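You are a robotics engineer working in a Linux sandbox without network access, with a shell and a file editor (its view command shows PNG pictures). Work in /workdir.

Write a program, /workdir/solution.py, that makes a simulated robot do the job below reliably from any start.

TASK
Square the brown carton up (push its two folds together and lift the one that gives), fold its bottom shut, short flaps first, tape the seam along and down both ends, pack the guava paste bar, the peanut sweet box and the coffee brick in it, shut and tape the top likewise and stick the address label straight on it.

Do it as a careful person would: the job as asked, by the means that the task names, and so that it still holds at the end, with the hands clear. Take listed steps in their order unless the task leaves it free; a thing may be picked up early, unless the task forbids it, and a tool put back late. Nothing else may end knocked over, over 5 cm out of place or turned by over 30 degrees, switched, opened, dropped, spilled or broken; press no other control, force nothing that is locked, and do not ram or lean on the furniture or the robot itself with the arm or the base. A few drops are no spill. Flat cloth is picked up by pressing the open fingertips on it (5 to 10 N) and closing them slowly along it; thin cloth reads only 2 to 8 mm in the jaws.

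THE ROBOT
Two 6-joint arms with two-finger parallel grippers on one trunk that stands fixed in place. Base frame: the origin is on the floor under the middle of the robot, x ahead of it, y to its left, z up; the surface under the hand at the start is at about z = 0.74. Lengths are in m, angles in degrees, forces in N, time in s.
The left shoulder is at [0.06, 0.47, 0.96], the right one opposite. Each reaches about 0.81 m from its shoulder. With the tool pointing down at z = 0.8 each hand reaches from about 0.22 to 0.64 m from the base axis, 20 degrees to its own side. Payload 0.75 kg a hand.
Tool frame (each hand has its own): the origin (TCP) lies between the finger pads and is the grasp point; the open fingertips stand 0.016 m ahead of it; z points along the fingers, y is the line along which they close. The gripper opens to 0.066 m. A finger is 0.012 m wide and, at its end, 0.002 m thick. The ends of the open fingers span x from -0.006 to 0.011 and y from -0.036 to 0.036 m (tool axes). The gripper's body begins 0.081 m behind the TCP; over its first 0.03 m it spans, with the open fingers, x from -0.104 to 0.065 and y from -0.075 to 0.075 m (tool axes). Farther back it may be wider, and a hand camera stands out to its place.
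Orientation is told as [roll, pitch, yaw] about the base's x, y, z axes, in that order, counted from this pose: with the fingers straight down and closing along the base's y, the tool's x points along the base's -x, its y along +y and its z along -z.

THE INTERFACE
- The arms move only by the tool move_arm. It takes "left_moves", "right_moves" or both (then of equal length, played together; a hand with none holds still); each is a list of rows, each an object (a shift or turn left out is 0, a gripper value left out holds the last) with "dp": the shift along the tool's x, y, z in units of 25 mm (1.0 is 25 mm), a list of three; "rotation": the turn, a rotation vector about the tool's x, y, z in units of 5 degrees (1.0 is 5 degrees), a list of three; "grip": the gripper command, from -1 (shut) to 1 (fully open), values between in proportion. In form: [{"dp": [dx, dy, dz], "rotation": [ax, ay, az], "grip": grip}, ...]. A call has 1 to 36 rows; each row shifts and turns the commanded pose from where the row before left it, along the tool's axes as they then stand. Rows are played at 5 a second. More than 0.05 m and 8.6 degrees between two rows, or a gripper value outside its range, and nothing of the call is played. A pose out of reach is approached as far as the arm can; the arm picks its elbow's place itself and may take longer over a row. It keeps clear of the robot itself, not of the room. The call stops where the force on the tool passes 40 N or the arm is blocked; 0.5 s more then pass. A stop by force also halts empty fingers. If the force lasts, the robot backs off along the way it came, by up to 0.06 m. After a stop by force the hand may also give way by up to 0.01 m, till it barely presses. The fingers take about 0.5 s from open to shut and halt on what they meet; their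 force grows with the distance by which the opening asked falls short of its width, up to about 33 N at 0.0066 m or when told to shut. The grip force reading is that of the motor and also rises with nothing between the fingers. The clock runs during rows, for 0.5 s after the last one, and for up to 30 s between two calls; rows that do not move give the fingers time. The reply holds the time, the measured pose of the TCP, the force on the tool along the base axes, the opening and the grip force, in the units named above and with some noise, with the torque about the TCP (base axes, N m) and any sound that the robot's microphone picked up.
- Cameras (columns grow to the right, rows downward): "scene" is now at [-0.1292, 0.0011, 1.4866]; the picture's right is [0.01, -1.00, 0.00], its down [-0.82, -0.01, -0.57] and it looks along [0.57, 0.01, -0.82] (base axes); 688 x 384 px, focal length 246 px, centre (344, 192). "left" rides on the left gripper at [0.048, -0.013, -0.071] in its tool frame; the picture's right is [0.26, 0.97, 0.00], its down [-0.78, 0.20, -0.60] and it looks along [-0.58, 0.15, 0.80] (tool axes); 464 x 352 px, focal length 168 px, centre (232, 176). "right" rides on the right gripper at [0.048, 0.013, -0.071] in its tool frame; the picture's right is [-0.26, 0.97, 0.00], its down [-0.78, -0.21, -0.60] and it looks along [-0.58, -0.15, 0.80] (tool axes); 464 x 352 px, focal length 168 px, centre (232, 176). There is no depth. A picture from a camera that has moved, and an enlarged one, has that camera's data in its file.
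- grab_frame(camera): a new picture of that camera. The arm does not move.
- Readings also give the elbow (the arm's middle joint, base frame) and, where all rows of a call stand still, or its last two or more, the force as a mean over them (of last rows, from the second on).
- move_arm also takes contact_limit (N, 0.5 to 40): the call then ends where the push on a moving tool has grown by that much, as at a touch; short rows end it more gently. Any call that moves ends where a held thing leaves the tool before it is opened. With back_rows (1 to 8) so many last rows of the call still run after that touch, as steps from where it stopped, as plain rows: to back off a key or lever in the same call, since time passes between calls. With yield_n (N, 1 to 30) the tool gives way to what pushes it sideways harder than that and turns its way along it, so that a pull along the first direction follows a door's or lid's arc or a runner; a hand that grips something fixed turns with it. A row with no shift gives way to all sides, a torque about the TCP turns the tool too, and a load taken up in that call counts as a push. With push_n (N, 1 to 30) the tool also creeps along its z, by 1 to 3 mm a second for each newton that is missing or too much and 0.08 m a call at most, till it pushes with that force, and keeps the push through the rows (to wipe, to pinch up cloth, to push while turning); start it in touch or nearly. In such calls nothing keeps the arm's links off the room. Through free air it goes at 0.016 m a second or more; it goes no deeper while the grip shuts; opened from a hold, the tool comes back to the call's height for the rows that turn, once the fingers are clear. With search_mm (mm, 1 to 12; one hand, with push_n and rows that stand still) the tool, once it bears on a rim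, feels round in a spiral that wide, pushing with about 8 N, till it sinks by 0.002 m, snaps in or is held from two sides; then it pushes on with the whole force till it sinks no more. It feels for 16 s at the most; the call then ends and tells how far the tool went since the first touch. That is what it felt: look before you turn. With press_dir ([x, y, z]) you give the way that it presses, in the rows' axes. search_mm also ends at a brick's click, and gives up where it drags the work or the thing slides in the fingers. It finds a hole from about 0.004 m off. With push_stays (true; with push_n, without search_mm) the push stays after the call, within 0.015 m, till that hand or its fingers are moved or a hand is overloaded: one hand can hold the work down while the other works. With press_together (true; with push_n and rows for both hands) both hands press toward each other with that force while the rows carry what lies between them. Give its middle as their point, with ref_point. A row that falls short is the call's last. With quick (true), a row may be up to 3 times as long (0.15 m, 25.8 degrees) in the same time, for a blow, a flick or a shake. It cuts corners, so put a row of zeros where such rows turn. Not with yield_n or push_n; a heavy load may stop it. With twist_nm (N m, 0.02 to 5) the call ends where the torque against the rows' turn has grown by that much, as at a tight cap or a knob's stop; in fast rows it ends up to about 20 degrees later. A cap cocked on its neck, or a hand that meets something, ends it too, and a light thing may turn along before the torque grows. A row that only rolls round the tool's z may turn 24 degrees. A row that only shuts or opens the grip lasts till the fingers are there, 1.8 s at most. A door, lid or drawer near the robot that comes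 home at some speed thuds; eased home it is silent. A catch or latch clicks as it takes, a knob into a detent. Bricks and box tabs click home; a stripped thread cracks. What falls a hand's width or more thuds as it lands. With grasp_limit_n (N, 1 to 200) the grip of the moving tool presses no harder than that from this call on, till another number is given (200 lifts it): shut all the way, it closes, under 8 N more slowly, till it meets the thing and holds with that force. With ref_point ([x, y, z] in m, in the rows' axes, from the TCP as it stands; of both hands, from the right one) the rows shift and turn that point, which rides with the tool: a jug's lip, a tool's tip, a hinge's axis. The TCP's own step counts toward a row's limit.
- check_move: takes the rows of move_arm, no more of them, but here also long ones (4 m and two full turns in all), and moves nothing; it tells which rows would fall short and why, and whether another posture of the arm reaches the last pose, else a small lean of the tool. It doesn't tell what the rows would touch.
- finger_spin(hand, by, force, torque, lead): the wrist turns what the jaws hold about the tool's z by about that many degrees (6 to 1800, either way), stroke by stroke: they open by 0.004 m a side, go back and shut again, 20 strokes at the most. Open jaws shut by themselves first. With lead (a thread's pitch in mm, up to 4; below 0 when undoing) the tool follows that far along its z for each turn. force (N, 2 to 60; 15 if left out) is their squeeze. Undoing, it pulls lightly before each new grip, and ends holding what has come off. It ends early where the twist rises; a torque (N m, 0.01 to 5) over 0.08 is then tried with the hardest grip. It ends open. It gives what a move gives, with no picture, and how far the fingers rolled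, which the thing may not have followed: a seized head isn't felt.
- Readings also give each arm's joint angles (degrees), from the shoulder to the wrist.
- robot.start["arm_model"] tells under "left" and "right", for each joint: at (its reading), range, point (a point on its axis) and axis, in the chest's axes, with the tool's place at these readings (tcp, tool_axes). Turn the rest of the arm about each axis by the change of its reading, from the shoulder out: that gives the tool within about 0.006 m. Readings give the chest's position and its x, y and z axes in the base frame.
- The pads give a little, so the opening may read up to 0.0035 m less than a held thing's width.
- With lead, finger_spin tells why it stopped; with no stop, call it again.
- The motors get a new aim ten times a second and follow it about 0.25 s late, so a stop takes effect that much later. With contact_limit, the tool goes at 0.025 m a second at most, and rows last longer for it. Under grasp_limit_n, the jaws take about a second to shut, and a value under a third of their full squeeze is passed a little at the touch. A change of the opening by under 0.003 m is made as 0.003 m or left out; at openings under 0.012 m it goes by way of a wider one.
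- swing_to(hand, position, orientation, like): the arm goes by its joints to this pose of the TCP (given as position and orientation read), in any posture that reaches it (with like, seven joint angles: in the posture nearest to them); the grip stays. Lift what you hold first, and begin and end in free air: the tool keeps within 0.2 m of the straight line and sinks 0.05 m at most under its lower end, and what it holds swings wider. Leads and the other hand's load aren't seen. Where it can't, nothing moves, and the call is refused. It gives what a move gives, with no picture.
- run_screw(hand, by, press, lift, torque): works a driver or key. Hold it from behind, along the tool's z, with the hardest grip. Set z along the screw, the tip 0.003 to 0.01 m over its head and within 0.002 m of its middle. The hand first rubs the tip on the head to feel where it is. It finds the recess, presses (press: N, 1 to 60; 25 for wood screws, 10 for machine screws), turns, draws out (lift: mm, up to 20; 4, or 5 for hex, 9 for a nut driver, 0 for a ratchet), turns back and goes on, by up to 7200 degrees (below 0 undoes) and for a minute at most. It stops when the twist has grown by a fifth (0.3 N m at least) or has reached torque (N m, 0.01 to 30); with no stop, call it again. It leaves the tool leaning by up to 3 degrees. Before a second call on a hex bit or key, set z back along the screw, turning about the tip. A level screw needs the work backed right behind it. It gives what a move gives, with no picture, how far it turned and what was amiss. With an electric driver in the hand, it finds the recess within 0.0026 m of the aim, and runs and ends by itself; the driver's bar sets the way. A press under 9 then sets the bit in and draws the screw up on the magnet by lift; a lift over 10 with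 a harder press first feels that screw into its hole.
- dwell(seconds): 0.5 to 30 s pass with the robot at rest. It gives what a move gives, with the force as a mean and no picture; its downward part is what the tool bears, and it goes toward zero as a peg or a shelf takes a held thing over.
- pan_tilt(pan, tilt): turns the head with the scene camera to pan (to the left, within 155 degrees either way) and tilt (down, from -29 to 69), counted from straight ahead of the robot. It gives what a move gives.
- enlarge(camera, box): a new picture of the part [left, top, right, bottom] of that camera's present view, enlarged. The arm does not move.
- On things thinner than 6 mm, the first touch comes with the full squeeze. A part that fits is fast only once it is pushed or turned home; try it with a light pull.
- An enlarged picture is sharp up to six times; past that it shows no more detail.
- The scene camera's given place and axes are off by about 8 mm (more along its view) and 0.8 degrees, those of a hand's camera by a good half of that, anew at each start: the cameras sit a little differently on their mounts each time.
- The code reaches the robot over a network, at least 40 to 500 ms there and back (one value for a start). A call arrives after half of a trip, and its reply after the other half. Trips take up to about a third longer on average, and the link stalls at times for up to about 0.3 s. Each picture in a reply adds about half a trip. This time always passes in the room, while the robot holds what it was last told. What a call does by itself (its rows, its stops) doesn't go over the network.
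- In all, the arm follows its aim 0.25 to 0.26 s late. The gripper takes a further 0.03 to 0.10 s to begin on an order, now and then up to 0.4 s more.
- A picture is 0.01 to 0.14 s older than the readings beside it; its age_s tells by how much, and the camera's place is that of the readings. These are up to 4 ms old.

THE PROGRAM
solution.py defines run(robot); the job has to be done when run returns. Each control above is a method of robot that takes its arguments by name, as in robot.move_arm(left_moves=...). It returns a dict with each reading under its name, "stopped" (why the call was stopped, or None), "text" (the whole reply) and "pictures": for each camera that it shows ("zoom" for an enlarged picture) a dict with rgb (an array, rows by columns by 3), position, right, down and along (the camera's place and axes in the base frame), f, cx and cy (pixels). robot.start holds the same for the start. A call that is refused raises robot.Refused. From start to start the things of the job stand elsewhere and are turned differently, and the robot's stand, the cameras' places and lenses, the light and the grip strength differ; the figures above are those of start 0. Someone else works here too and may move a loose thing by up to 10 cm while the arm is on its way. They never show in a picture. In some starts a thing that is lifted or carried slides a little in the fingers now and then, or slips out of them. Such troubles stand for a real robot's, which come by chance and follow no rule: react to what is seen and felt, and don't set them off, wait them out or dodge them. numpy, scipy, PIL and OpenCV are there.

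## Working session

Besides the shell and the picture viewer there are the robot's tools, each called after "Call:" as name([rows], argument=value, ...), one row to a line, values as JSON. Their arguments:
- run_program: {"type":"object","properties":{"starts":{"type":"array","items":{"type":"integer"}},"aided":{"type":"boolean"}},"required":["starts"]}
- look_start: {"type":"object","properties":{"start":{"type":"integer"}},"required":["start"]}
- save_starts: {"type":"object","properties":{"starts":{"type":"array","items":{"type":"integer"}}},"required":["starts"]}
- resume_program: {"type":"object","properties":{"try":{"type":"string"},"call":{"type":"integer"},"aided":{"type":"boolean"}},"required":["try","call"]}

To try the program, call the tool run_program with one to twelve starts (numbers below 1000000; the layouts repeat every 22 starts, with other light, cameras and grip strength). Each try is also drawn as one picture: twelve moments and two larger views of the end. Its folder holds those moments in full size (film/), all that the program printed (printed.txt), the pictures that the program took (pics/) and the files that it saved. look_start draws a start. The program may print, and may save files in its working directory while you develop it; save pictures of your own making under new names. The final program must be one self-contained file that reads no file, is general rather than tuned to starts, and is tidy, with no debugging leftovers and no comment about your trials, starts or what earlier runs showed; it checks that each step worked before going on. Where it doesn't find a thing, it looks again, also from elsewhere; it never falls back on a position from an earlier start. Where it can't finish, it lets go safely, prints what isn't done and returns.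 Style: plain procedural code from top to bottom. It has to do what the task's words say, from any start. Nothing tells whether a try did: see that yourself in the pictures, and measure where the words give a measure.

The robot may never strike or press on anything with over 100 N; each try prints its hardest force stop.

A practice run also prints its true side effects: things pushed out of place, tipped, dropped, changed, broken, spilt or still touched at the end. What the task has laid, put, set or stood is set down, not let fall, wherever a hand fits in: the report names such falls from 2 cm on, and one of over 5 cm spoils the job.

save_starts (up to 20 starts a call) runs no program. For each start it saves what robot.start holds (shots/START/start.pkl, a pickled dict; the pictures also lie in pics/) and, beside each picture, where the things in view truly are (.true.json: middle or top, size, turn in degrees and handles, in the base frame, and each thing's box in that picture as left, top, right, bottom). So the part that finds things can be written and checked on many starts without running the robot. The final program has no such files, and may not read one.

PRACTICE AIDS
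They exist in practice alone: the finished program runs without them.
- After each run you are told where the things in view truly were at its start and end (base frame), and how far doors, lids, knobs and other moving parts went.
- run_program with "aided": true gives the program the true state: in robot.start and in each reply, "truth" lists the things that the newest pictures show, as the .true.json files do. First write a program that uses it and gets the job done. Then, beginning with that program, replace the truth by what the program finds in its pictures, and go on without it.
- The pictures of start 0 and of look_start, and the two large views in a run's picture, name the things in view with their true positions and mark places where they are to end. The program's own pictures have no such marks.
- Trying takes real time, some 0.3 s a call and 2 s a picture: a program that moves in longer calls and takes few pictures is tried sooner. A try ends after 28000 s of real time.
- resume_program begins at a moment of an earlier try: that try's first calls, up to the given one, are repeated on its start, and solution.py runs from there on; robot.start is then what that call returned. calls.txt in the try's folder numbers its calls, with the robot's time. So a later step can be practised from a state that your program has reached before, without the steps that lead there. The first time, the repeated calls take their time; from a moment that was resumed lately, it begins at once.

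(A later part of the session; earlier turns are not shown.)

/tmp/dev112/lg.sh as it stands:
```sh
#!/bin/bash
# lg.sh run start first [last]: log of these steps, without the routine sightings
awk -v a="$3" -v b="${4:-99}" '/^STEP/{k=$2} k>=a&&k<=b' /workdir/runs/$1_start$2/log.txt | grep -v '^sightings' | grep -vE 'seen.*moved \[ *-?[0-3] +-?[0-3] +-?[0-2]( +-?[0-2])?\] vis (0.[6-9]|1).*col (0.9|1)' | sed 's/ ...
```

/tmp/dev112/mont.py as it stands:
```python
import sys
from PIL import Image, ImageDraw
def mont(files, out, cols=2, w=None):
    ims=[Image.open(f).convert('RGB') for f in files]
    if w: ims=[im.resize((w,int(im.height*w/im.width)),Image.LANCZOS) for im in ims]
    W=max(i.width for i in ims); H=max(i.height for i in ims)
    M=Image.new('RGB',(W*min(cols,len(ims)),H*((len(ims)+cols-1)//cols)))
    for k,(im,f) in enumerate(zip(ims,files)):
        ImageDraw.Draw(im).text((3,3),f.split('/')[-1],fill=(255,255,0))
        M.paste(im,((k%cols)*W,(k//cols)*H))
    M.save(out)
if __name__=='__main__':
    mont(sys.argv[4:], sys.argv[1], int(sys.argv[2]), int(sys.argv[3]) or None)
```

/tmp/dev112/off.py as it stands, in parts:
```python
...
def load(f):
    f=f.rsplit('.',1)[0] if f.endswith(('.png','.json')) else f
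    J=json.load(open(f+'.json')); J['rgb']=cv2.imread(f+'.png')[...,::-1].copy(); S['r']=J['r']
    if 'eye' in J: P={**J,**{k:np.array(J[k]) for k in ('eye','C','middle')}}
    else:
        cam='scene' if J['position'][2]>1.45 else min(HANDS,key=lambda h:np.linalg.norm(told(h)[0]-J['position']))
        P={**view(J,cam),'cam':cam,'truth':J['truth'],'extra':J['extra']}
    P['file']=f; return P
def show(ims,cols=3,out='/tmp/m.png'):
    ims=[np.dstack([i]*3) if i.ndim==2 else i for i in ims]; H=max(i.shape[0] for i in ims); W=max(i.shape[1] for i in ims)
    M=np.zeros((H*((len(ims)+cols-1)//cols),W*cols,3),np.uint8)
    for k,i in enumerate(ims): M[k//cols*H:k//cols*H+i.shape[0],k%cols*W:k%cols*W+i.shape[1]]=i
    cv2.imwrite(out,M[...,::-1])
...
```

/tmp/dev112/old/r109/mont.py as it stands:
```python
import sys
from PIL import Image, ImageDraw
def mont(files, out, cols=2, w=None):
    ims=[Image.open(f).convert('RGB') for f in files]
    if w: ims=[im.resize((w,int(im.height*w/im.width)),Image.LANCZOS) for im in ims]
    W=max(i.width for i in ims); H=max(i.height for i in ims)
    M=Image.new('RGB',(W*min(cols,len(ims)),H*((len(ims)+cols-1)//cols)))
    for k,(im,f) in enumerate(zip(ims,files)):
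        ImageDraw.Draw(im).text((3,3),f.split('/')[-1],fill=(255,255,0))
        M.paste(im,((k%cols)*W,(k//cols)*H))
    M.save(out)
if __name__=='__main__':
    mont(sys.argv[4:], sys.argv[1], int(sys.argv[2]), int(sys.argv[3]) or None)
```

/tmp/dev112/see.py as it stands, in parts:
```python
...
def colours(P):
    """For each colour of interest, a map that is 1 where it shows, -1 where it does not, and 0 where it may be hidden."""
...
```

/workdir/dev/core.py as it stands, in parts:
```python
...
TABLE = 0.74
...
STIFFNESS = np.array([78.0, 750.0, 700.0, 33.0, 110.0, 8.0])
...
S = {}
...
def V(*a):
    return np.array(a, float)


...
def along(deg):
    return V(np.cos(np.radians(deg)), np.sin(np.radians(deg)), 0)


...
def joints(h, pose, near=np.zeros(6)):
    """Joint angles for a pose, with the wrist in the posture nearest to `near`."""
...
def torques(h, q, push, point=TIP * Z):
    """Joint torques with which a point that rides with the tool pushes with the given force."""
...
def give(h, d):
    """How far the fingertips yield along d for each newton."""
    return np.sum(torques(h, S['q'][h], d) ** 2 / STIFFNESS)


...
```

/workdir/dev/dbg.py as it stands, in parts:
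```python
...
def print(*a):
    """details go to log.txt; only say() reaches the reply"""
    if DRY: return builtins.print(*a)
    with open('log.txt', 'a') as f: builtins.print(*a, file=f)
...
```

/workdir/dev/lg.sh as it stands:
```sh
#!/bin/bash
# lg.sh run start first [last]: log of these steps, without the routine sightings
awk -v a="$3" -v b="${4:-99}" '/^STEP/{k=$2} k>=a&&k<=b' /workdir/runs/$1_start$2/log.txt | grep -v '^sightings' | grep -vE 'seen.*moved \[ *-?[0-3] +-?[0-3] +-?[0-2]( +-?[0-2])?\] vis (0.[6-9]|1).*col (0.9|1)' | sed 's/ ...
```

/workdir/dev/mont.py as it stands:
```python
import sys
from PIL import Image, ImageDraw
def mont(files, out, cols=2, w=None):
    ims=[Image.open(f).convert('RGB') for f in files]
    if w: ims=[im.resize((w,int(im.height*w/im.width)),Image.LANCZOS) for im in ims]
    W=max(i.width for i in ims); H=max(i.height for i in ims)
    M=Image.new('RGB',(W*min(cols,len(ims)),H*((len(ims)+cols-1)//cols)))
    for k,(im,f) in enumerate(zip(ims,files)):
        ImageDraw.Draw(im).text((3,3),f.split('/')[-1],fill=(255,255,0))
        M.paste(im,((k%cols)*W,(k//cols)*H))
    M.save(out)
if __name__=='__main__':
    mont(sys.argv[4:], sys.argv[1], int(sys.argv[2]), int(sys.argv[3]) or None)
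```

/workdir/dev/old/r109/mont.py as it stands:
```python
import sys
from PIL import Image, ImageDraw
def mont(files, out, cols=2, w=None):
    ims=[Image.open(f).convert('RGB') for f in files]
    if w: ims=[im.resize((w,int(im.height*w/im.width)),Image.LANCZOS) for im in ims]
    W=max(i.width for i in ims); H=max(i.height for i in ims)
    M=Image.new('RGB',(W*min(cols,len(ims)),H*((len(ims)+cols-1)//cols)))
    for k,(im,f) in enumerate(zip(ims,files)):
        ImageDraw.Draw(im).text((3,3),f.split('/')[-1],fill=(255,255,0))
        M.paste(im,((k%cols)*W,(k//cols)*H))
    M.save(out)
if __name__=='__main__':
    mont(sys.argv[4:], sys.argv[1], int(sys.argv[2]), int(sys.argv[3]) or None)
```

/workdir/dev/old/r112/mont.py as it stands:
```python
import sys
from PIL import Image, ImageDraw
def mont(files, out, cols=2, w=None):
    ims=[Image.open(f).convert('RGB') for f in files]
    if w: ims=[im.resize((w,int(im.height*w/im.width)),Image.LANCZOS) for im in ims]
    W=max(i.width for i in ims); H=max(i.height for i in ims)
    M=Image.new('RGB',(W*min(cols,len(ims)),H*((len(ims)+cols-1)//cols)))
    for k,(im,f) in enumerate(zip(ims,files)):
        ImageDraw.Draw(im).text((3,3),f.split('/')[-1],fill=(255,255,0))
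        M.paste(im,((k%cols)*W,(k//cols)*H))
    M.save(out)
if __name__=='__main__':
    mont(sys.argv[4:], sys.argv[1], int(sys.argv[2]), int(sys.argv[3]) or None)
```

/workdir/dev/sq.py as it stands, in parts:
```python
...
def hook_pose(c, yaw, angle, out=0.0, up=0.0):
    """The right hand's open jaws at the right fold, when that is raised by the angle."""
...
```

```bash
cd /workdir/runs; python3 ../dev/mont.py /tmp/m.png 3 560 116_start6/s04_trouble.png 113_start12/s0*_trouble.png 110_start8/s0*_trouble.png; ls 113_start12/*trouble.png 110_start8/*trouble.png; for d in 116_start6/s04 113_start12/s0?_ 110_start8/s0?_; do for f in $(ls ${d}*trouble.json 2>/dev/null); do python3 -c "
import json;J=json.load(open('$f'));r=J['r'];print('$f',r['right_joint angles'],r['right_position'],r['right_orientation'],r['left_joint angles'])"; done; done
```

```text
110_start8/s02_trouble.png
110_start8/s05_trouble.png
110_start8/s16_trouble.png
110_start8/s18_trouble.png
110_start8/s20_trouble.png
113_start12/s04_trouble.png
113_start12/s11_trouble.png
113_start12/s14_trouble.png
116_start6/s04_trouble.json [33.1, 33.2, 0.0, 82.0, 20.0, 42.1, 39.7] [0.5096, -0.1224, 0.8743] [27.4, -3.9, -19.9] [20.6, 32.5, 0.0, 111.8, 58.4, 33.5, -107.3]
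113_start12/s04_trouble.json [44.4, 23.3, 0.0, 100.1, 0.4, 30.4, 78.1] [0.4257, -0.1113, 0.8681] [25.8, -5.0, -35.2] [17.2, 40.1, 0.0, 97.9, 45.7, 48.4, -111.4]
110_start8/s02_trouble.json [41.7, 28.0, 0.0, 88.4, 13.9, 35.5, 46.0] [0.458, -0.0785, 0.8901] [28.6, -9.1, -16.0] [14.3, 37.6, 0.0, 101.2, 51.9, 44.7, -113.2]
110_start8/s05_trouble.json [27.7, -3.5, 0.0, 121.8, 64.7, 51.4, -101.8] [0.3342, -0.1667, 1.0031] [-2.9, -53.9, 92.3] [26.2, 28.0, 0.0, 76.4, 58.4, 68.6, -92.4]
```

View /tmp/m.png

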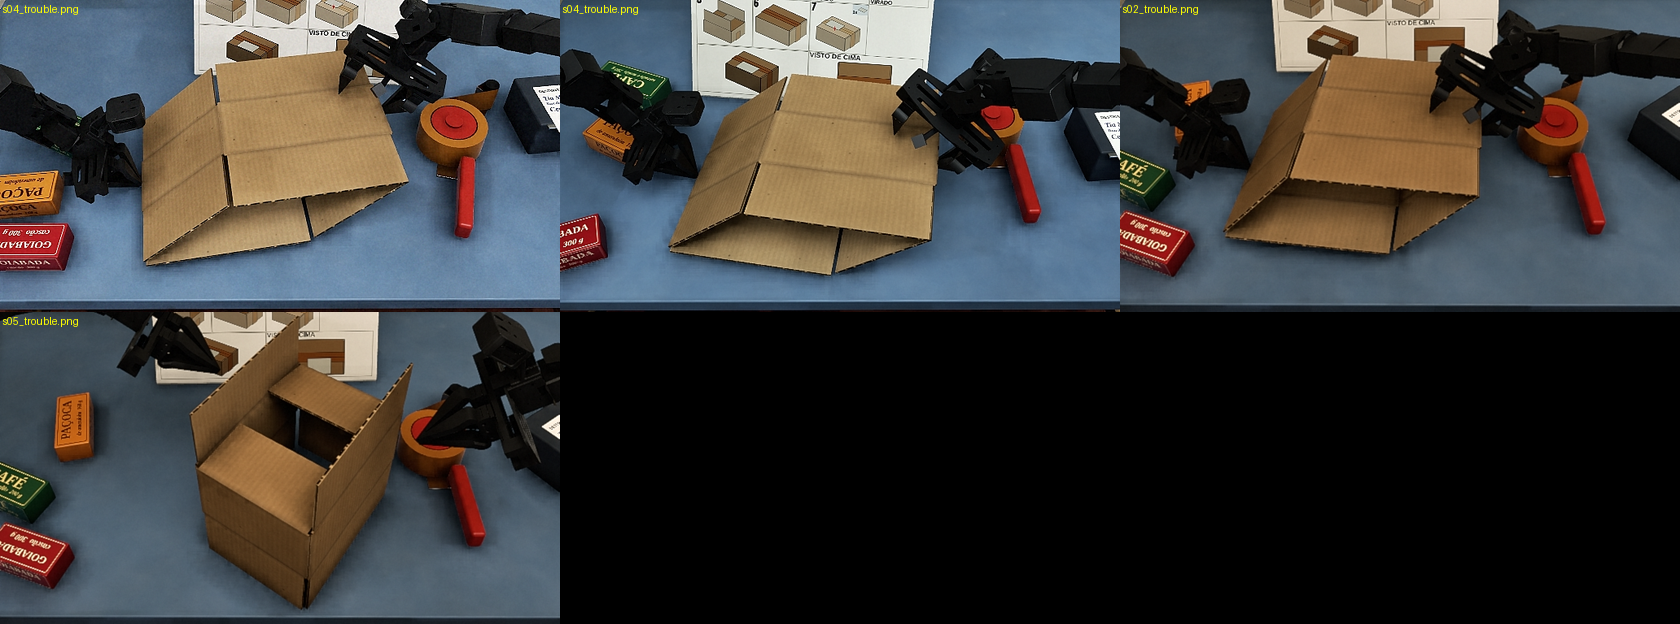

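```bash
cd /workdir/dev; cat > k61.py <<'P'
exec(open('off.py').read()); exec(open('sq.py').read())
import re
S.update(q={},load={},point={},push={},slip={},bias={})
for f in sorted(glob.glob('../runs/11[0-6]_*/log.txt')):
    L=open(f).read().split('\n')
    for i,l in enumerate(L):
        if l.startswith('squeezed'):
            room=[x for x in L[:i] if 'room' in x][-1]; x=V(*map(float,re.findall(r'-?\d+\.\d*',room)[:3]))
            pose=hook_pose(V(*x[:2],TABLE),x[2],10,0,0.004); S['q']['right']=joints('right',pose)
            g=give('right',along(x[2]+90)); tq=torques('right',S['q']['right'],18*along(x[2]+90))
            print(f.split('/')[2],x,'lead %.0f'%(18000*g),np.degrees(tq/STIFFNESS).round(1),re.findall(r'F\S+',l)[1],'|',*[' '.join(v.split()[::3]) if 'stop' not in v else v.split(':')[-1][:14] for v in L[i+1:i+5] if not v.startswith(('TROU','at'))])
P
python3 k61.py
```

```text
110_start3 [ 0.44  0.11 -5.16] lead 38 [ 4.7 -0.2 -0.4  1.7 -1.6  0. ] F-9,-24,18 | 7 3.8 14 10.7 24 20.0 36 34.3
110_start5 [0.39 0.15 1.15] lead 40 [ 4.9 -0.2 -0.4  1.9 -1.6 -0. ] F-2,-20,14 | 7 5.1 14 11.8 24 21.5 36 39.6
110_start8 [ 0.48  0.16 -3.52] lead 48 [ 5.4 -0.2 -0.4  2.5 -1.5  0. ] F-9,-23,10 | 7 4.5 14 11.3 24 21.2 36 37.7
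110_start8 [0.45 0.18 6.4 ] lead 66 [ 6.5 -0.1 -0.3  3.5 -1.1 -0. ] F-5,-22,13 | 7 9.2 14 17.0 24 26.6 36 40.0
112_start0 [0.44 0.12 3.55] lead 55 [ 6.  -0.1 -0.3  2.8 -1.  -0. ] F3,-18,6 | 7 5.9 14 12.7 24 22.4 36 39.2
112_start1 [0.5  0.09 0.32] lead 61 [ 6.3 -0.1 -0.3  3.2 -0.9 -0. ] F0,-18,9 | 7 4.7 14 12.5 24 22.8 36 36.0
112_start2 [0.35 0.13 7.58] lead 44 [ 5.3 -0.1 -0.4  2.2 -1.2 -0. ] F-5,-23,15 | 7 4.9 14 12.1 24 20.7 36 35.2
112_start4 [ 0.41  0.12 -5.75] lead 34 [ 4.3 -0.2 -0.5  1.3 -1.8  0. ] F-8,-22,18 | 7 4.7 14 11.5 24 19.9 36 34.2
112_start6 [0.47 0.11 9.58] lead 75 [ 7.1 -0.1 -0.2  3.9 -0.6  0. ] F-4,-20,9 | 7 5.1 14 12.1 24 22.1 36 35.7
112_start7 [0.45 0.13 3.77] lead 56 [ 6.  -0.1 -0.3  2.9 -1.1 -0. ] F3,-16,7 | 7 4.8 14 12.2 24 21.6 36 37.8
113_start10 [ 0.39  0.12 10.02] lead 55 [ 6.  -0.1 -0.3  2.9 -0.9 -0. ] F-2,-23,10 | 7 5.3 14 12.5 24 22.1 36 35.6
113_start11 [  0.38   0.1  -10.94] lead 25 [ 3.2 -0.2 -0.6  0.3 -2.   0. ] F-8,-23,16 | 7 4.8 14 11.6 24 19.9 36 34.6
113_start12 [ 0.45  0.13 -9.51] lead 34 [ 4.2 -0.2 -0.5  1.3 -1.8 -0. ] F-6,-21,12 | 7 4.4 14 11.3 24 21.1 36 35.8
113_start12 [ 0.44  0.15 -0.03] lead 48 [ 5.4 -0.2 -0.4  2.4 -1.4 -0. ] F-5,-22,9 | 7 5.6 14 13.0 24 24.5 36 36.5
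113_start6 [0.47 0.11 9.79] lead 76 [ 7.1 -0.1 -0.2  3.9 -0.5 -0. ] F2,-18,5 | 7 6.5 14 13.6 24 23.1 36 36.7
113_start7 [0.45 0.13 2.83] lead 54 [ 5.9 -0.1 -0.3  2.8 -1.2 -0. ] F3,-15,10 | 7 5.2 14 12.6 24 22.1 36 36.2
113_start9 [0.48 0.12 4.79] lead 68 [ 6.7 -0.1 -0.3  3.5 -0.9 -0. ] F-1,-20,6 | 7 5.2 14 12.4 24 22.1 36 35.8
116_start10 [ 0.39  0.12 10.46] lead 56 [ 6.1 -0.1 -0.3  2.9 -0.8 -0. ] F2,-18,7 | 7 5.2 14 12.3 24 21.9 36 40.0
116_start11 [  0.39   0.1  -10.06] lead 26 [ 3.3 -0.2 -0.5  0.4 -2.   0. ] F-8,-22,21 | 7 5.2 14 11.8 24 20.3 36 34.0
116_start13 [0.46 0.12 4.77] lead 60 [ 6.3 -0.1 -0.3  3.1 -0.9 -0. ] F-11,-26,14 | 7 4.9 14 12.1 24 21.7 36 35.1
116_start14 [ 0.47  0.08 -7.39] lead 40 [ 4.9 -0.2 -0.4  1.8 -1.5 -0. ] F-4,-18,8 | 7 2.2 14 12.0 24 21.3 36 38.7
116_start15 [0.41 0.12 8.96] lead 58 [ 6.2 -0.1 -0.3  3.  -0.8  0. ] F-2,-22,8 | 7 5.9 14 12.8 24 22.1 36 35.3
116_start16 [0.44 0.13 9.79] lead 69 [ 6.7 -0.1 -0.2  3.6 -0.7 -0. ] F2,-20,7 | 7 6.2  the arm was b
116_start16 [ 0.44  0.13 11.58] lead 72 [ 6.9 -0.1 -0.2  3.8 -0.6 -0. ] F-2,-21,8 | 7 5.3 14 12.4 24 22.3 36 35.2
116_start17 [0.43 0.07 2.87] lead 48 [ 5.7 -0.1 -0.3  2.5 -0.9  0. ] F-5,-21,16 | 7 5.6 14 12.2 24 22.0 36 35.6
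116_start6 [ 0.47  0.11 10.24] lead 77 [ 7.1 -0.1 -0.2  4.  -0.5  0. ] F-4,-22,8 | 7 5.6  the arm was b
116_start6 [ 0.47  0.11 11.61] lead 79 [ 7.2 -0.1 -0.2  4.  -0.5  0. ] F-7,-23,9 | 7 5.0 14 12.3 24 21.4 36 35.4
116_start6 [0.46 0.13 5.48] lead 64 [ 6.5 -0.1 -0.3  3.4 -0.9 -0. ] F-3,-20,13 | 7 8.7 14 16.6 24 25.5 36 38.5
```

```bash
cd /workdir/runs; for d in 116_*; do echo "== $d"; grep -E '^short|^TROUBLE.*short' $d/log.txt | sed 's/  */ /g; s/ in\[.*//; s/ br\[.*//; s/ ba\[.*//' | cut -c1-150; done
```

```text
== 116_start10
short 195s |l 422 96 908 lag -3,0,-2 F-7,1,4 |r 419 -91 907 lag -1,1,-2 F-0,2,3 lbf=144 rbf=144
shorts 204s lbf=87 rbf=87
short 736s |l 424 84 829 lag 3,9,-8 F-4,-3,10 |r 422 -83 829 lag 2,-11,-8 F-3,5,9 ltf=128 rtf=130
shorts 746s ltf=77 rtf=78
TROUBLE #601 1055s a move was cut short (right hand out of reach, approached as far as the arm can) | tape:1271 lay_gun:1152
== 116_start11
short 188s |l 423 97 906 lag 0,1,-1 F-7,1,2 |r 427 -85 909 lag -2,-3,-3 F-3,2,4 lbf=144 rbf=142
shorts 197s lbf=86 rbf=86
short 708s |l 424 85 830 lag 3,11,-9 F-5,-3,9 |r 421 -80 830 lag 3,-10,-8 F-6,3,8 ltf=130 rtf=128
shorts 718s ltf=78 rtf=77
== 116_start13
short 179s |l 429 97 913 lag -5,-0,-7 F-5,1,6 |r 426 -89 907 lag -0,-1,-1 F-7,-2,2 lbf=143 rbf=143 lw=88
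shorts 188s lbf=93 rbf=94 lw=88
== 116_start14
short 161s |l 434 89 934 lag -13,2,-29 F-7,4,18 |r 429 -96 912 lag -7,1,-7 F-3,-1,6 lbf=105 rbf=143
short 163s |l 434 90 934 lag -14,1,-28 F-7,3,19 |r 429 -96 912 lag -7,1,-6 F-2,-0,7 lbf=106 rbf=144
short 164s |l 428 93 911 lag -8,-2,-5 F2,-6,7 |r 429 -96 912 lag -7,1,-7 F-4,3,7 lbf=144 rbf=144
shorts 174s lbf=87 rbf=87
== 116_start15
short 182s |l 423 92 906 lag -0,0,-1 F-5,0,2 |r 424 -92 912 lag -2,-1,-6 F-4,-1,5 lbf=143 rbf=143 lw=93
shorts 192s lbf=86 rbf=87 lw=92
TROUBLE #312 493s a move was cut short (left hand out of reach, approached as far as the arm can) | pack:1389 pick:1326
== 116_start16
TROUBLE #77 96s a move was cut short (stopped in row 2 (right hand): the arm was blocked (hand on something outside)) | erect:1480 square:850 open_up:
short 206s |l 421 92 906 lag -1,-0,-0 F-6,0,2 |r 439 -95 935 lag -17,1,-30 F-7,-5,18 lbf=144 rbf=105
short 208s |l 422 92 906 lag -1,-0,0 F-4,-2,5 |r 439 -96 935 lag -18,2,-29 F-0,-1,22 lbf=144 rbf=107
short 209s |l 422 94 905 lag -2,-2,0 F-6,-2,4 |r 442 -99 933 lag -20,5,-27 F-2,-2,22 lbf=145 rbf=115
shorts 218s lbf=88 rbf=69
TROUBLE #161 224s the short flaps do not go down | fold_short:997
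short 239s |l 428 94 907 lag -5,0,-1 F-4,-0,2 |r 425 -90 908 lag -1,-2,-2 F-6,0,2 lbf=142 rbf=143 lw=88
shorts 249s lbf=88 rbf=86 lw=88
TROUBLE #347 532s a move was cut short (left hand out of reach, approached as far as the arm can) | pack:1389 pick:1329
TROUBLE #358 544s a move was cut short (stopped in row 7 (left hand): the force on the tool passed its limit at 47 N (the readings are from after the 
TROUBLE #369 554s a move was cut short (stopped in row 7 (left hand): the force on the tool passed its limit at 42 N (the readings are from after the 
== 116_start17
short 179s |l 424 98 907 lag -0,1,-2 F-5,1,2 |r 424 -85 908 lag -1,-2,-2 F-7,-1,1 lbf=143 rbf=143
shorts 188s lbf=86 rbf=86
short 562s |l 424 86 831 lag 3,12,-9 F-5,-3,9 |r 423 -80 831 lag -0,-8,-10 F-6,2,8 ltf=129 rtf=128
shorts 572s ltf=78 rtf=77
== 116_start6
TROUBLE #77 88s a move was cut short (stopped in row 2 (right hand): the arm was blocked (hand on something outside)) | erect:1480 square:850 open_up:
TROUBLE #113 117s a move was cut short (stopped in row 5 (right hand): the force on the tool passed its limit at 40 N (the readings are from after the
short 220s |l 439 98 917 lag -10,-3,-11 F-4,1,6 |r 437 -93 913 lag -9,2,-8 F-5,-2,7 lbf=142 rbf=143 lw=91
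short 221s |l 440 98 917 lag -10,-3,-11 F-1,-2,10 |r 438 -93 913 lag -9,2,-8 F-1,2,7 lbf=142 rbf=143 lw=91
short 223s |l 440 98 917 lag -10,-3,-11 F0,-5,12 |r 438 -93 913 lag -9,2,-8 F1,5,9 lbf=143 rbf=143 lw=91
shorts 232s lbf=86 rbf=87
short 569s |l 424 81 832 lag 5,13,-11 F-4,-4,9 |r 440 -89 839 lag -11,-3,-17 F-6,-4,15 ltf=128 rtf=128
short 570s |l 425 81 832 lag 4,13,-11 F-4,-6,9 |r 441 -89 839 lag -11,-3,-17 F-7,-2,16 ltf=128 rtf=128
short 572s |l 425 82 832 lag 4,12,-11 F-2,-8,12 |r 441 -89 838 lag -11,-3,-17 F-4,1,17 ltf=128 rtf=128
shorts 581s ltf=77 rtf=78
TROUBLE #437 589s the short flaps do not go down | fold_short:997
short 603s |l 426 83 833 lag 2,12,-12 F-3,-7,10 |r 424 -80 831 lag 4,-12,-10 F-5,3,10 ltf=128 rtf=128
short 605s |l 425 82 833 lag 2,12,-11 F-4,-6,11 |r 425 -80 831 lag 3,-12,-10 F-4,4,11 ltf=128 rtf=128
short 607s |l 426 83 833 lag 2,12,-12 F1,-11,13 |r 425 -79 831 lag 3,-12,-10 F-0,9,12 ltf=128 rtf=128
shorts 616s ltf=78 rtf=78
```

```bash
cd /workdir/runs; for d in 116_start{10,11,13,14,15,16,17,6} 113_start7 114_* 115_*; do echo "== $d"; awk '/^STEP/{k=$2} (k==2||k==9)' $d/log.txt | grep -E '^short |seen brown5' | sed 's/  */ /g' | awk '/seen/{s=$0;p=0;next} {if(!p){print s; print $0; p=1}}' | sed 's/ moved.*col/ col/' | paste - - | cut -c1-220; done 2>/dev/null
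```

```text
== 116_start10
 seen brown5 scene [419 3 0] col 0.99 spilt 0.07	short 195s |l 422 96 908 lag -3,0,-2 F-7,1,4 |r 419 -91 907 lag -1,1,-2 F-0,2,3 lbf=144 rbf=144 in[412, 6, 921] -89.0 
 seen brown5 scene [425 0 -1] col 0.98 spilt 0.10	short 736s |l 424 84 829 lag 3,9,-8 F-4,-3,10 |r 422 -83 829 lag 2,-11,-8 F-3,5,9 ltf=128 rtf=130 in[418, 4, 748] -90.0 
== 116_start11
 seen brown5 scene [424 5 0] col 0.99 spilt 0.10	short 188s |l 423 97 906 lag 0,1,-1 F-7,1,2 |r 427 -85 909 lag -2,-3,-3 F-3,2,4 lbf=144 rbf=142 in[419, 3, 921] -91.0 
 seen brown5 scene [426 3 -1] col 0.98 spilt 0.08	short 708s |l 424 85 830 lag 3,11,-9 F-5,-3,9 |r 421 -80 830 lag 3,-10,-8 F-6,3,8 ltf=130 rtf=128 in[421, -1, 748] -91.0 
== 116_start13
 seen brown5 scene [425 4 0] col 0.99 spilt 0.00	short 179s |l 429 97 913 lag -5,-0,-7 F-5,1,6 |r 426 -89 907 lag -0,-1,-1 F-7,-2,2 lbf=143 rbf=143 lw=88 in[409, 7, 921] -89.0 
== 116_start14
 seen brown5 scene [420 -2 1] col 0.98 spilt 0.08	short 161s |l 434 89 934 lag -13,2,-29 F-7,4,18 |r 429 -96 912 lag -7,1,-7 F-3,-1,6 lbf=105 rbf=143 in[417, 2, 921] -89.0 
== 116_start15
 seen brown5 scene [423 -1 0] col 0.99 spilt 0.00	short 182s |l 423 92 906 lag -0,0,-1 F-5,0,2 |r 424 -92 912 lag -2,-1,-6 F-4,-1,5 lbf=143 rbf=143 lw=93 in[412, 0, 921] -91.0 
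== 116_start16
 seen brown5 scene [421 -1 0] col 0.99 spilt 0.04	short 206s |l 421 92 906 lag -1,-0,-0 F-6,0,2 |r 439 -95 935 lag -17,1,-30 F-7,-5,18 lbf=144 rbf=105 in[424, 3, 921] -90.0 
 seen brown5 scene [423 1 0] col 0.99 spilt 0.00	short 239s |l 428 94 907 lag -5,0,-1 F-4,-0,2 |r 425 -90 908 lag -1,-2,-2 F-6,0,2 lbf=142 rbf=143 lw=88 in[423, 9, 921] -90.0 
== 116_start17
 seen brown5 scene [423 6 0] col 0.99 spilt 0.04	short 179s |l 424 98 907 lag -0,1,-2 F-5,1,2 |r 424 -85 908 lag -1,-2,-2 F-7,-1,1 lbf=143 rbf=143 in[416, 2, 921] -90.0 
 seen brown5 scene [425 5 -1] col 0.98 spilt 0.00	short 562s |l 424 86 831 lag 3,12,-9 F-5,-3,9 |r 423 -80 831 lag -0,-8,-10 F-6,2,8 ltf=129 rtf=128 in[419, -2, 748] -92.0 
== 116_start6
 seen brown5 scene [429 3 0] col 0.99 spilt 0.05	short 220s |l 439 98 917 lag -10,-3,-11 F-4,1,6 |r 437 -93 913 lag -9,2,-8 F-5,-2,7 lbf=142 rbf=143 lw=91 in[417, 3, 921] -91.0 
 seen brown5 scene [429 1 0] col 0.98 spilt 0.07	short 569s |l 424 81 832 lag 5,13,-11 F-4,-4,9 |r 440 -89 839 lag -11,-3,-17 F-6,-4,15 ltf=128 rtf=128 in[417, 4, 748] -89.0 
 seen brown5 scene [428 2 0] col 0.98 spilt 0.05	short 603s |l 426 83 833 lag 2,12,-12 F-3,-7,10 |r 424 -80 831 lag 4,-12,-10 F-5,3,10 ltf=128 rtf=128 in[417, 4, 748] -89.0 
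== 113_start7
 seen brown5 scene [424 3 0] col 0.99 spilt 0.10	short 198s |l 420 93 907 lag 5,4,-2 F0,-6,6 |r 426 -88 910 lag -0,-2,-5 F-2,4,6 lbf=140 rbf=140 in[426, 6, 921] -90.0 
 seen brown5 scene [426 0 -1] col 0.98 spilt 0.08	short 694s |l 423 83 827 lag 4,11,-6 F-3,-5,7 |r 421 -82 829 lag 3,-12,-8 F-3,5,8 ltf=130 rtf=128 br[515, 0, 792] -91.0 
== 114_start7
== 115_start7
```

```bash
cd /workdir/dev; W=170 ./lg.sh 116 13 7 7 | head -30; ls ../runs/116_start13/*.png | tail -12
```

```text
STEP 7 #288 469s packing the peanut sweet box [[0.4245370673281794, 0.00010675259207670594, -0.7156791872121259], 0.1025, 0, 0, 0, [0.45889294062384706, -0.27811214614067
 seen orange1 scene [463 364 31] moved [4 0 1] vis 0.98 col 0.96 spilt 0.00
 grasp [ 24.378 211.159]
 seen orange1 left [461 363 31] moved [-2 -1 0] vis 0.45 col 0.65 spilt 0.00
TROUBLE #295 475s something was moved while the hand was on its way | pack:1389 pick:1328 stays:714
at 475s |l 465 365 823 lag 0,0,0 F2,0,4 |r 384 -529 1098 lag 2,1,1 F1,-1,0 
 seen orange1 scene [464 365 31] moved [5 1 1] vis 0.99 col 0.96 spilt 0.00
 grasp [ 24.435 211.308]
 seen orange1 left [461 365 31] moved [-3 -1 0] vis 0.45 col 0.59 spilt 0.00
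TROUBLE #306 487s something was moved while the hand was on its way | pack:1389 pick:1328 stays:714
at 487s |l 467 367 823 lag -1,-0,0 F1,0,3 |r 384 -529 1098 lag 2,1,0 F1,-0,0 
 seen orange1 scene [464 365 31] moved [5 1 1] vis 0.99 col 0.96 spilt 0.00
 grasp [ 24.407 211.267]
 seen orange1 left [461 365 31] moved [-3 -1 0] vis 0.53 col 0.51 spilt 0.00
TROUBLE #317 499s something was moved while the hand was on its way | pack:1389 pick:1328 stays:714
at 499s |l 467 366 823 lag -1,0,0 F2,0,3 |r 384 -529 1098 lag 2,1,0 F0,-1,1 
 grasp [ 24.453 211.26 ]
 seen orange1 left [461 363 31] moved [-2 -2 0] vis 0.47 col 0.63 spilt 0.00
ABORT step 7 Trouble('something was moved while the hand was on its way') pack:1389 pick:1328 stays:714
../runs/116_start13/s05_taped.png
../runs/116_start13/s06_caged.png
../runs/116_start13/s07_flipped.png
../runs/116_start13/s08_entry.png
../runs/116_start13/s09_inside.png
../runs/116_start13/s10_poor_orange1.png
../runs/116_start13/s11_trouble.png
../runs/116_start13/s12_poor_orange1.png
../runs/116_start13/s13_trouble.png
../runs/116_start13/s14_poor_orange1.png
../runs/116_start13/s15_trouble.png
../runs/116_start13/s16_poor_orange1.png
```

```bash
cd /workdir/dev; cat > k62.py <<'P'
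exec(open('off.py').read())
ims=[]
for f in ('116_start13/s10_poor_orange1','116_start13/s14_poor_orange1'):
    P=load('../runs/'+f); m=colours(P)['orange']; ims+=[P['rgb'],((m+1)*127).astype(np.uint8)]
    hsv=cv2.cvtColor(cv2.GaussianBlur(P['rgb'].astype('f')/255,(0,0),0.8),cv2.COLOR_RGB2HSV); ims.append((hsv[...,1]*255).astype(np.uint8))
show(ims,3)
P
python3 k62.py
```

```text
(no output)
```

View /tmp/m.png

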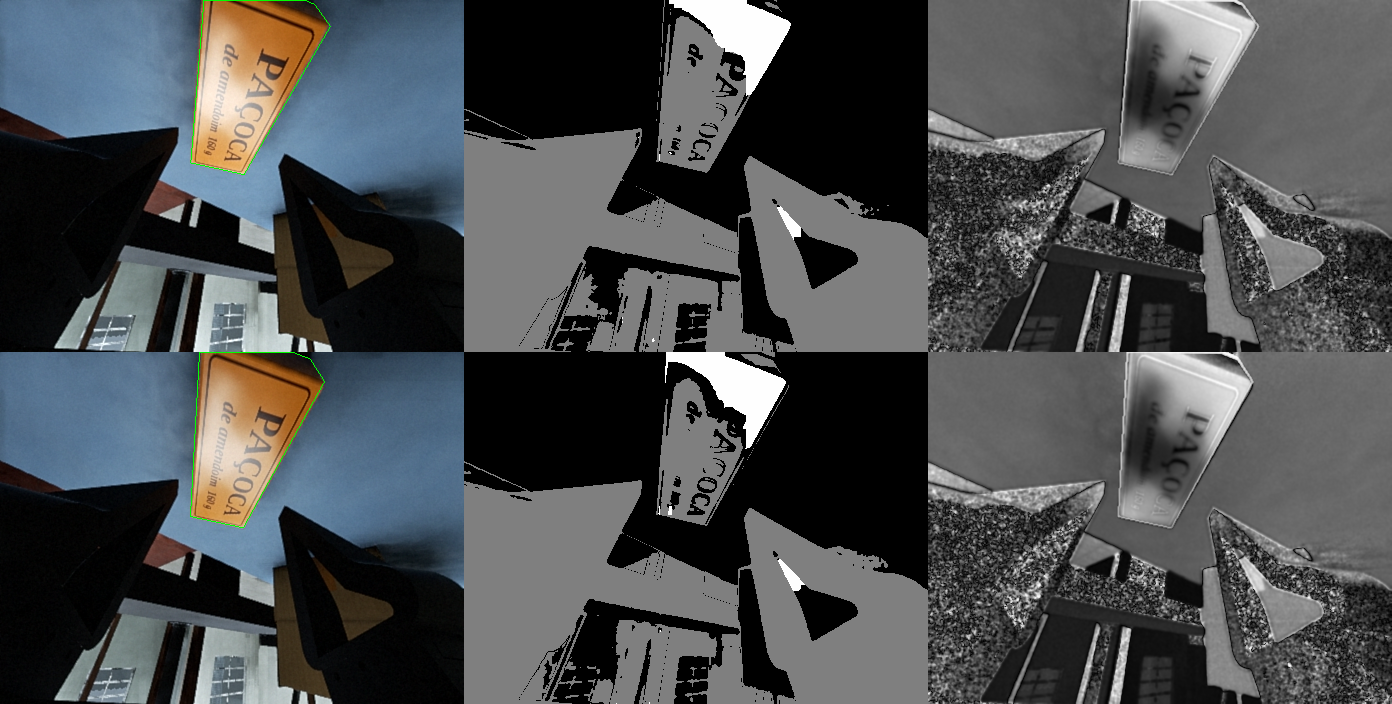

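```bash
cd /workdir/dev; for s in 14 15 16; do W=170 ./lg.sh 116 $s 6 8 | head -16; done; python3 mont.py /tmp/m.png 4 400 $(ls ../runs/116_start{14,15}/s*_{inside,poor_red1}.png | head -6) $(ls ../runs/116_start17/s*inside.png) $(ls ../runs/116_start11/s*inside.png)
```

```text
STEP 6 #347 557s packing the guava paste bar [[0.4217863442708302, -0.0029322642377217724, -0.9475090313981277], 0.1025, 0, 0, 0, [0.5873971107214835, -0.2763782429640781
 seen red1 scene [374 400 109] moved [ 2 -3 4] vis 0.94 col 0.96 spilt 0.00
 grasp [ 26.906 109.093]
 seen red1 left [372 403 109] moved [-2 4 0] vis 0.91 col 0.95 spilt 0.00
over 565s |l 373 403 811 lag 0,-1,-0 F0,-0,3 
shut 568s |l 373 404 775 lag 0,-2,0 F4,-1,5 w53.2 
 seat [ 0.772 -18.374 1.621]
down 582s |l 431 -78 791 lag -3,0,0 F-8,11,0 w53.2 
 seen red1 left [233 -63 87] moved [ 2 21 -3] vis 0.97 col 0.83 spilt 0.75
 inside [array([ 0.2331, -0.0634, 86.9901])]
TROUBLE #375 592s the guava paste bar is not in the carton | pack:1391
at 592s |l 387 527 1097 lag -1,1,1 F6,1,3 |r 385 -528 1096 lag 1,1,2 F2,-0,0 
 seen red1 left [216 -70 85] moved [-9 15 10] vis 1.00 col 0.82 spilt 0.76
 inside [array([ 0.2165, -0.0695, 84.8051])]
 seen red1 scene [141 94 17] moved [-126 59 17] vis 0.00 col 0.00 spilt 0.07
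 seen red1 scene [141 97 21] moved [-126 59 21] vis 0.00 col 0.00 spilt 0.23
STEP 6 #265 440s packing the guava paste bar [[0.426441456824249, -0.0002212316814568253, -0.03764708984935436], 0.1025, 0, 0, 0, [0.4494200522607189, -0.277597168405455,
 grasp [ 27.15 223.824]
 seen red1 left [329 375 44] moved [-2 1 0] vis 0.59 col 0.97 spilt 0.08
over 449s |l 330 375 811 lag 1,1,-0 F1,-0,3 
shut 451s |l 329 375 774 lag 1,1,1 F1,1,4 w53.4 
 seat [ 0.548 -16.655 0.393]
down 467s |l 437 -75 792 lag -1,1,-1 F-9,13,-1 w53.3 
 seen red1 left [233 -69 92] moved [1 6 2] vis 0.97 col 0.73 spilt 0.22
 inside [None]
TROUBLE #293 478s the guava paste bar is not in the carton | pack:1391
at 478s |l 386 528 1098 lag -0,-0,0 F7,0,4 |r 385 -529 1097 lag 1,1,1 F2,-0,-0 
 seen red1 left [233 -69 88] moved [ 2 5 -2] vis 0.97 col 0.72 spilt 0.19
 inside [None]
 seen red1 scene [154 384 53] moved [-73 15 8] vis 0.00 col 0.00 spilt 0.00
 seen red1 scene [153 390 53] moved [-73 15 8] vis 0.00 col 0.00 spilt 0.00
 seen red1 left [229 380 90] moved [-17 -22 30] vis 0.98 col 0.95 spilt 0.13
STEP 6 #329 514s packing the guava paste bar [[0.4252484915613504, -0.0026550296544787556, 0.20834772870106652], 0.1025, 0, 0, 0, [0.5132114707899886, -0.2616557773008356
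 seen red1 scene [328 397 -4] moved [ 3 -1 -4] vis 0.96 col 0.98 spilt 0.00
 seen red1 left [329 400 -5] moved [ 0 3 -1] vis 0.96 col 0.89 spilt 0.00
on 520s |l 325 398 795 lag -0,0,2 F-1,-1,7 w33.0 
drawn 522s |l 304 404 795 lag -7,2,2 F6,-4,2 w33.0 
 seen red1 scene [323 398 -5] moved [ 4 -1 -5] vis 0.97 col 0.98 spilt 0.00
 grasp [ -2.501 174.747]
 seen red1 left [324 398 -6] moved [2 0 0] vis 0.61 col 0.88 spilt 0.00
[('left hand out of reach, approached as far as the arm can', 'row 1 (row 1: joint 6 at its end (1 is at the shoulder); short by 0.007 m and 1.0 degrees)')]
 stop: left hand out of reach, approached as far as the arm can
TROUBLE #347 532s a move was cut short (left hand out of reach, approached as far as the arm can) | pack:1389 pick:1329
at 532s |l 325 395 823 lag 0,0,0 F2,-0,4 |r 385 -528 1097 lag 1,0,1 F2,-1,0 
 seen red1 scene [323 398 -6] moved [ 3 -1 -6] vis 0.96 col 0.98 spilt 0.00
 stop: row 7 (left hand): passed its limit at 47 N 
TROUBLE #358 544s a move was cut short (stopped in row 7 (left hand): the force on the tool passed its limit at 47 N (the readings are from after the stop)) | pack:1389 p
at 544s |l 320 399 794 lag 0,0,0 F-4,1,10 w33.0 |r 385 -528 1098 lag 1,1,1 F2,-1,3 
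```

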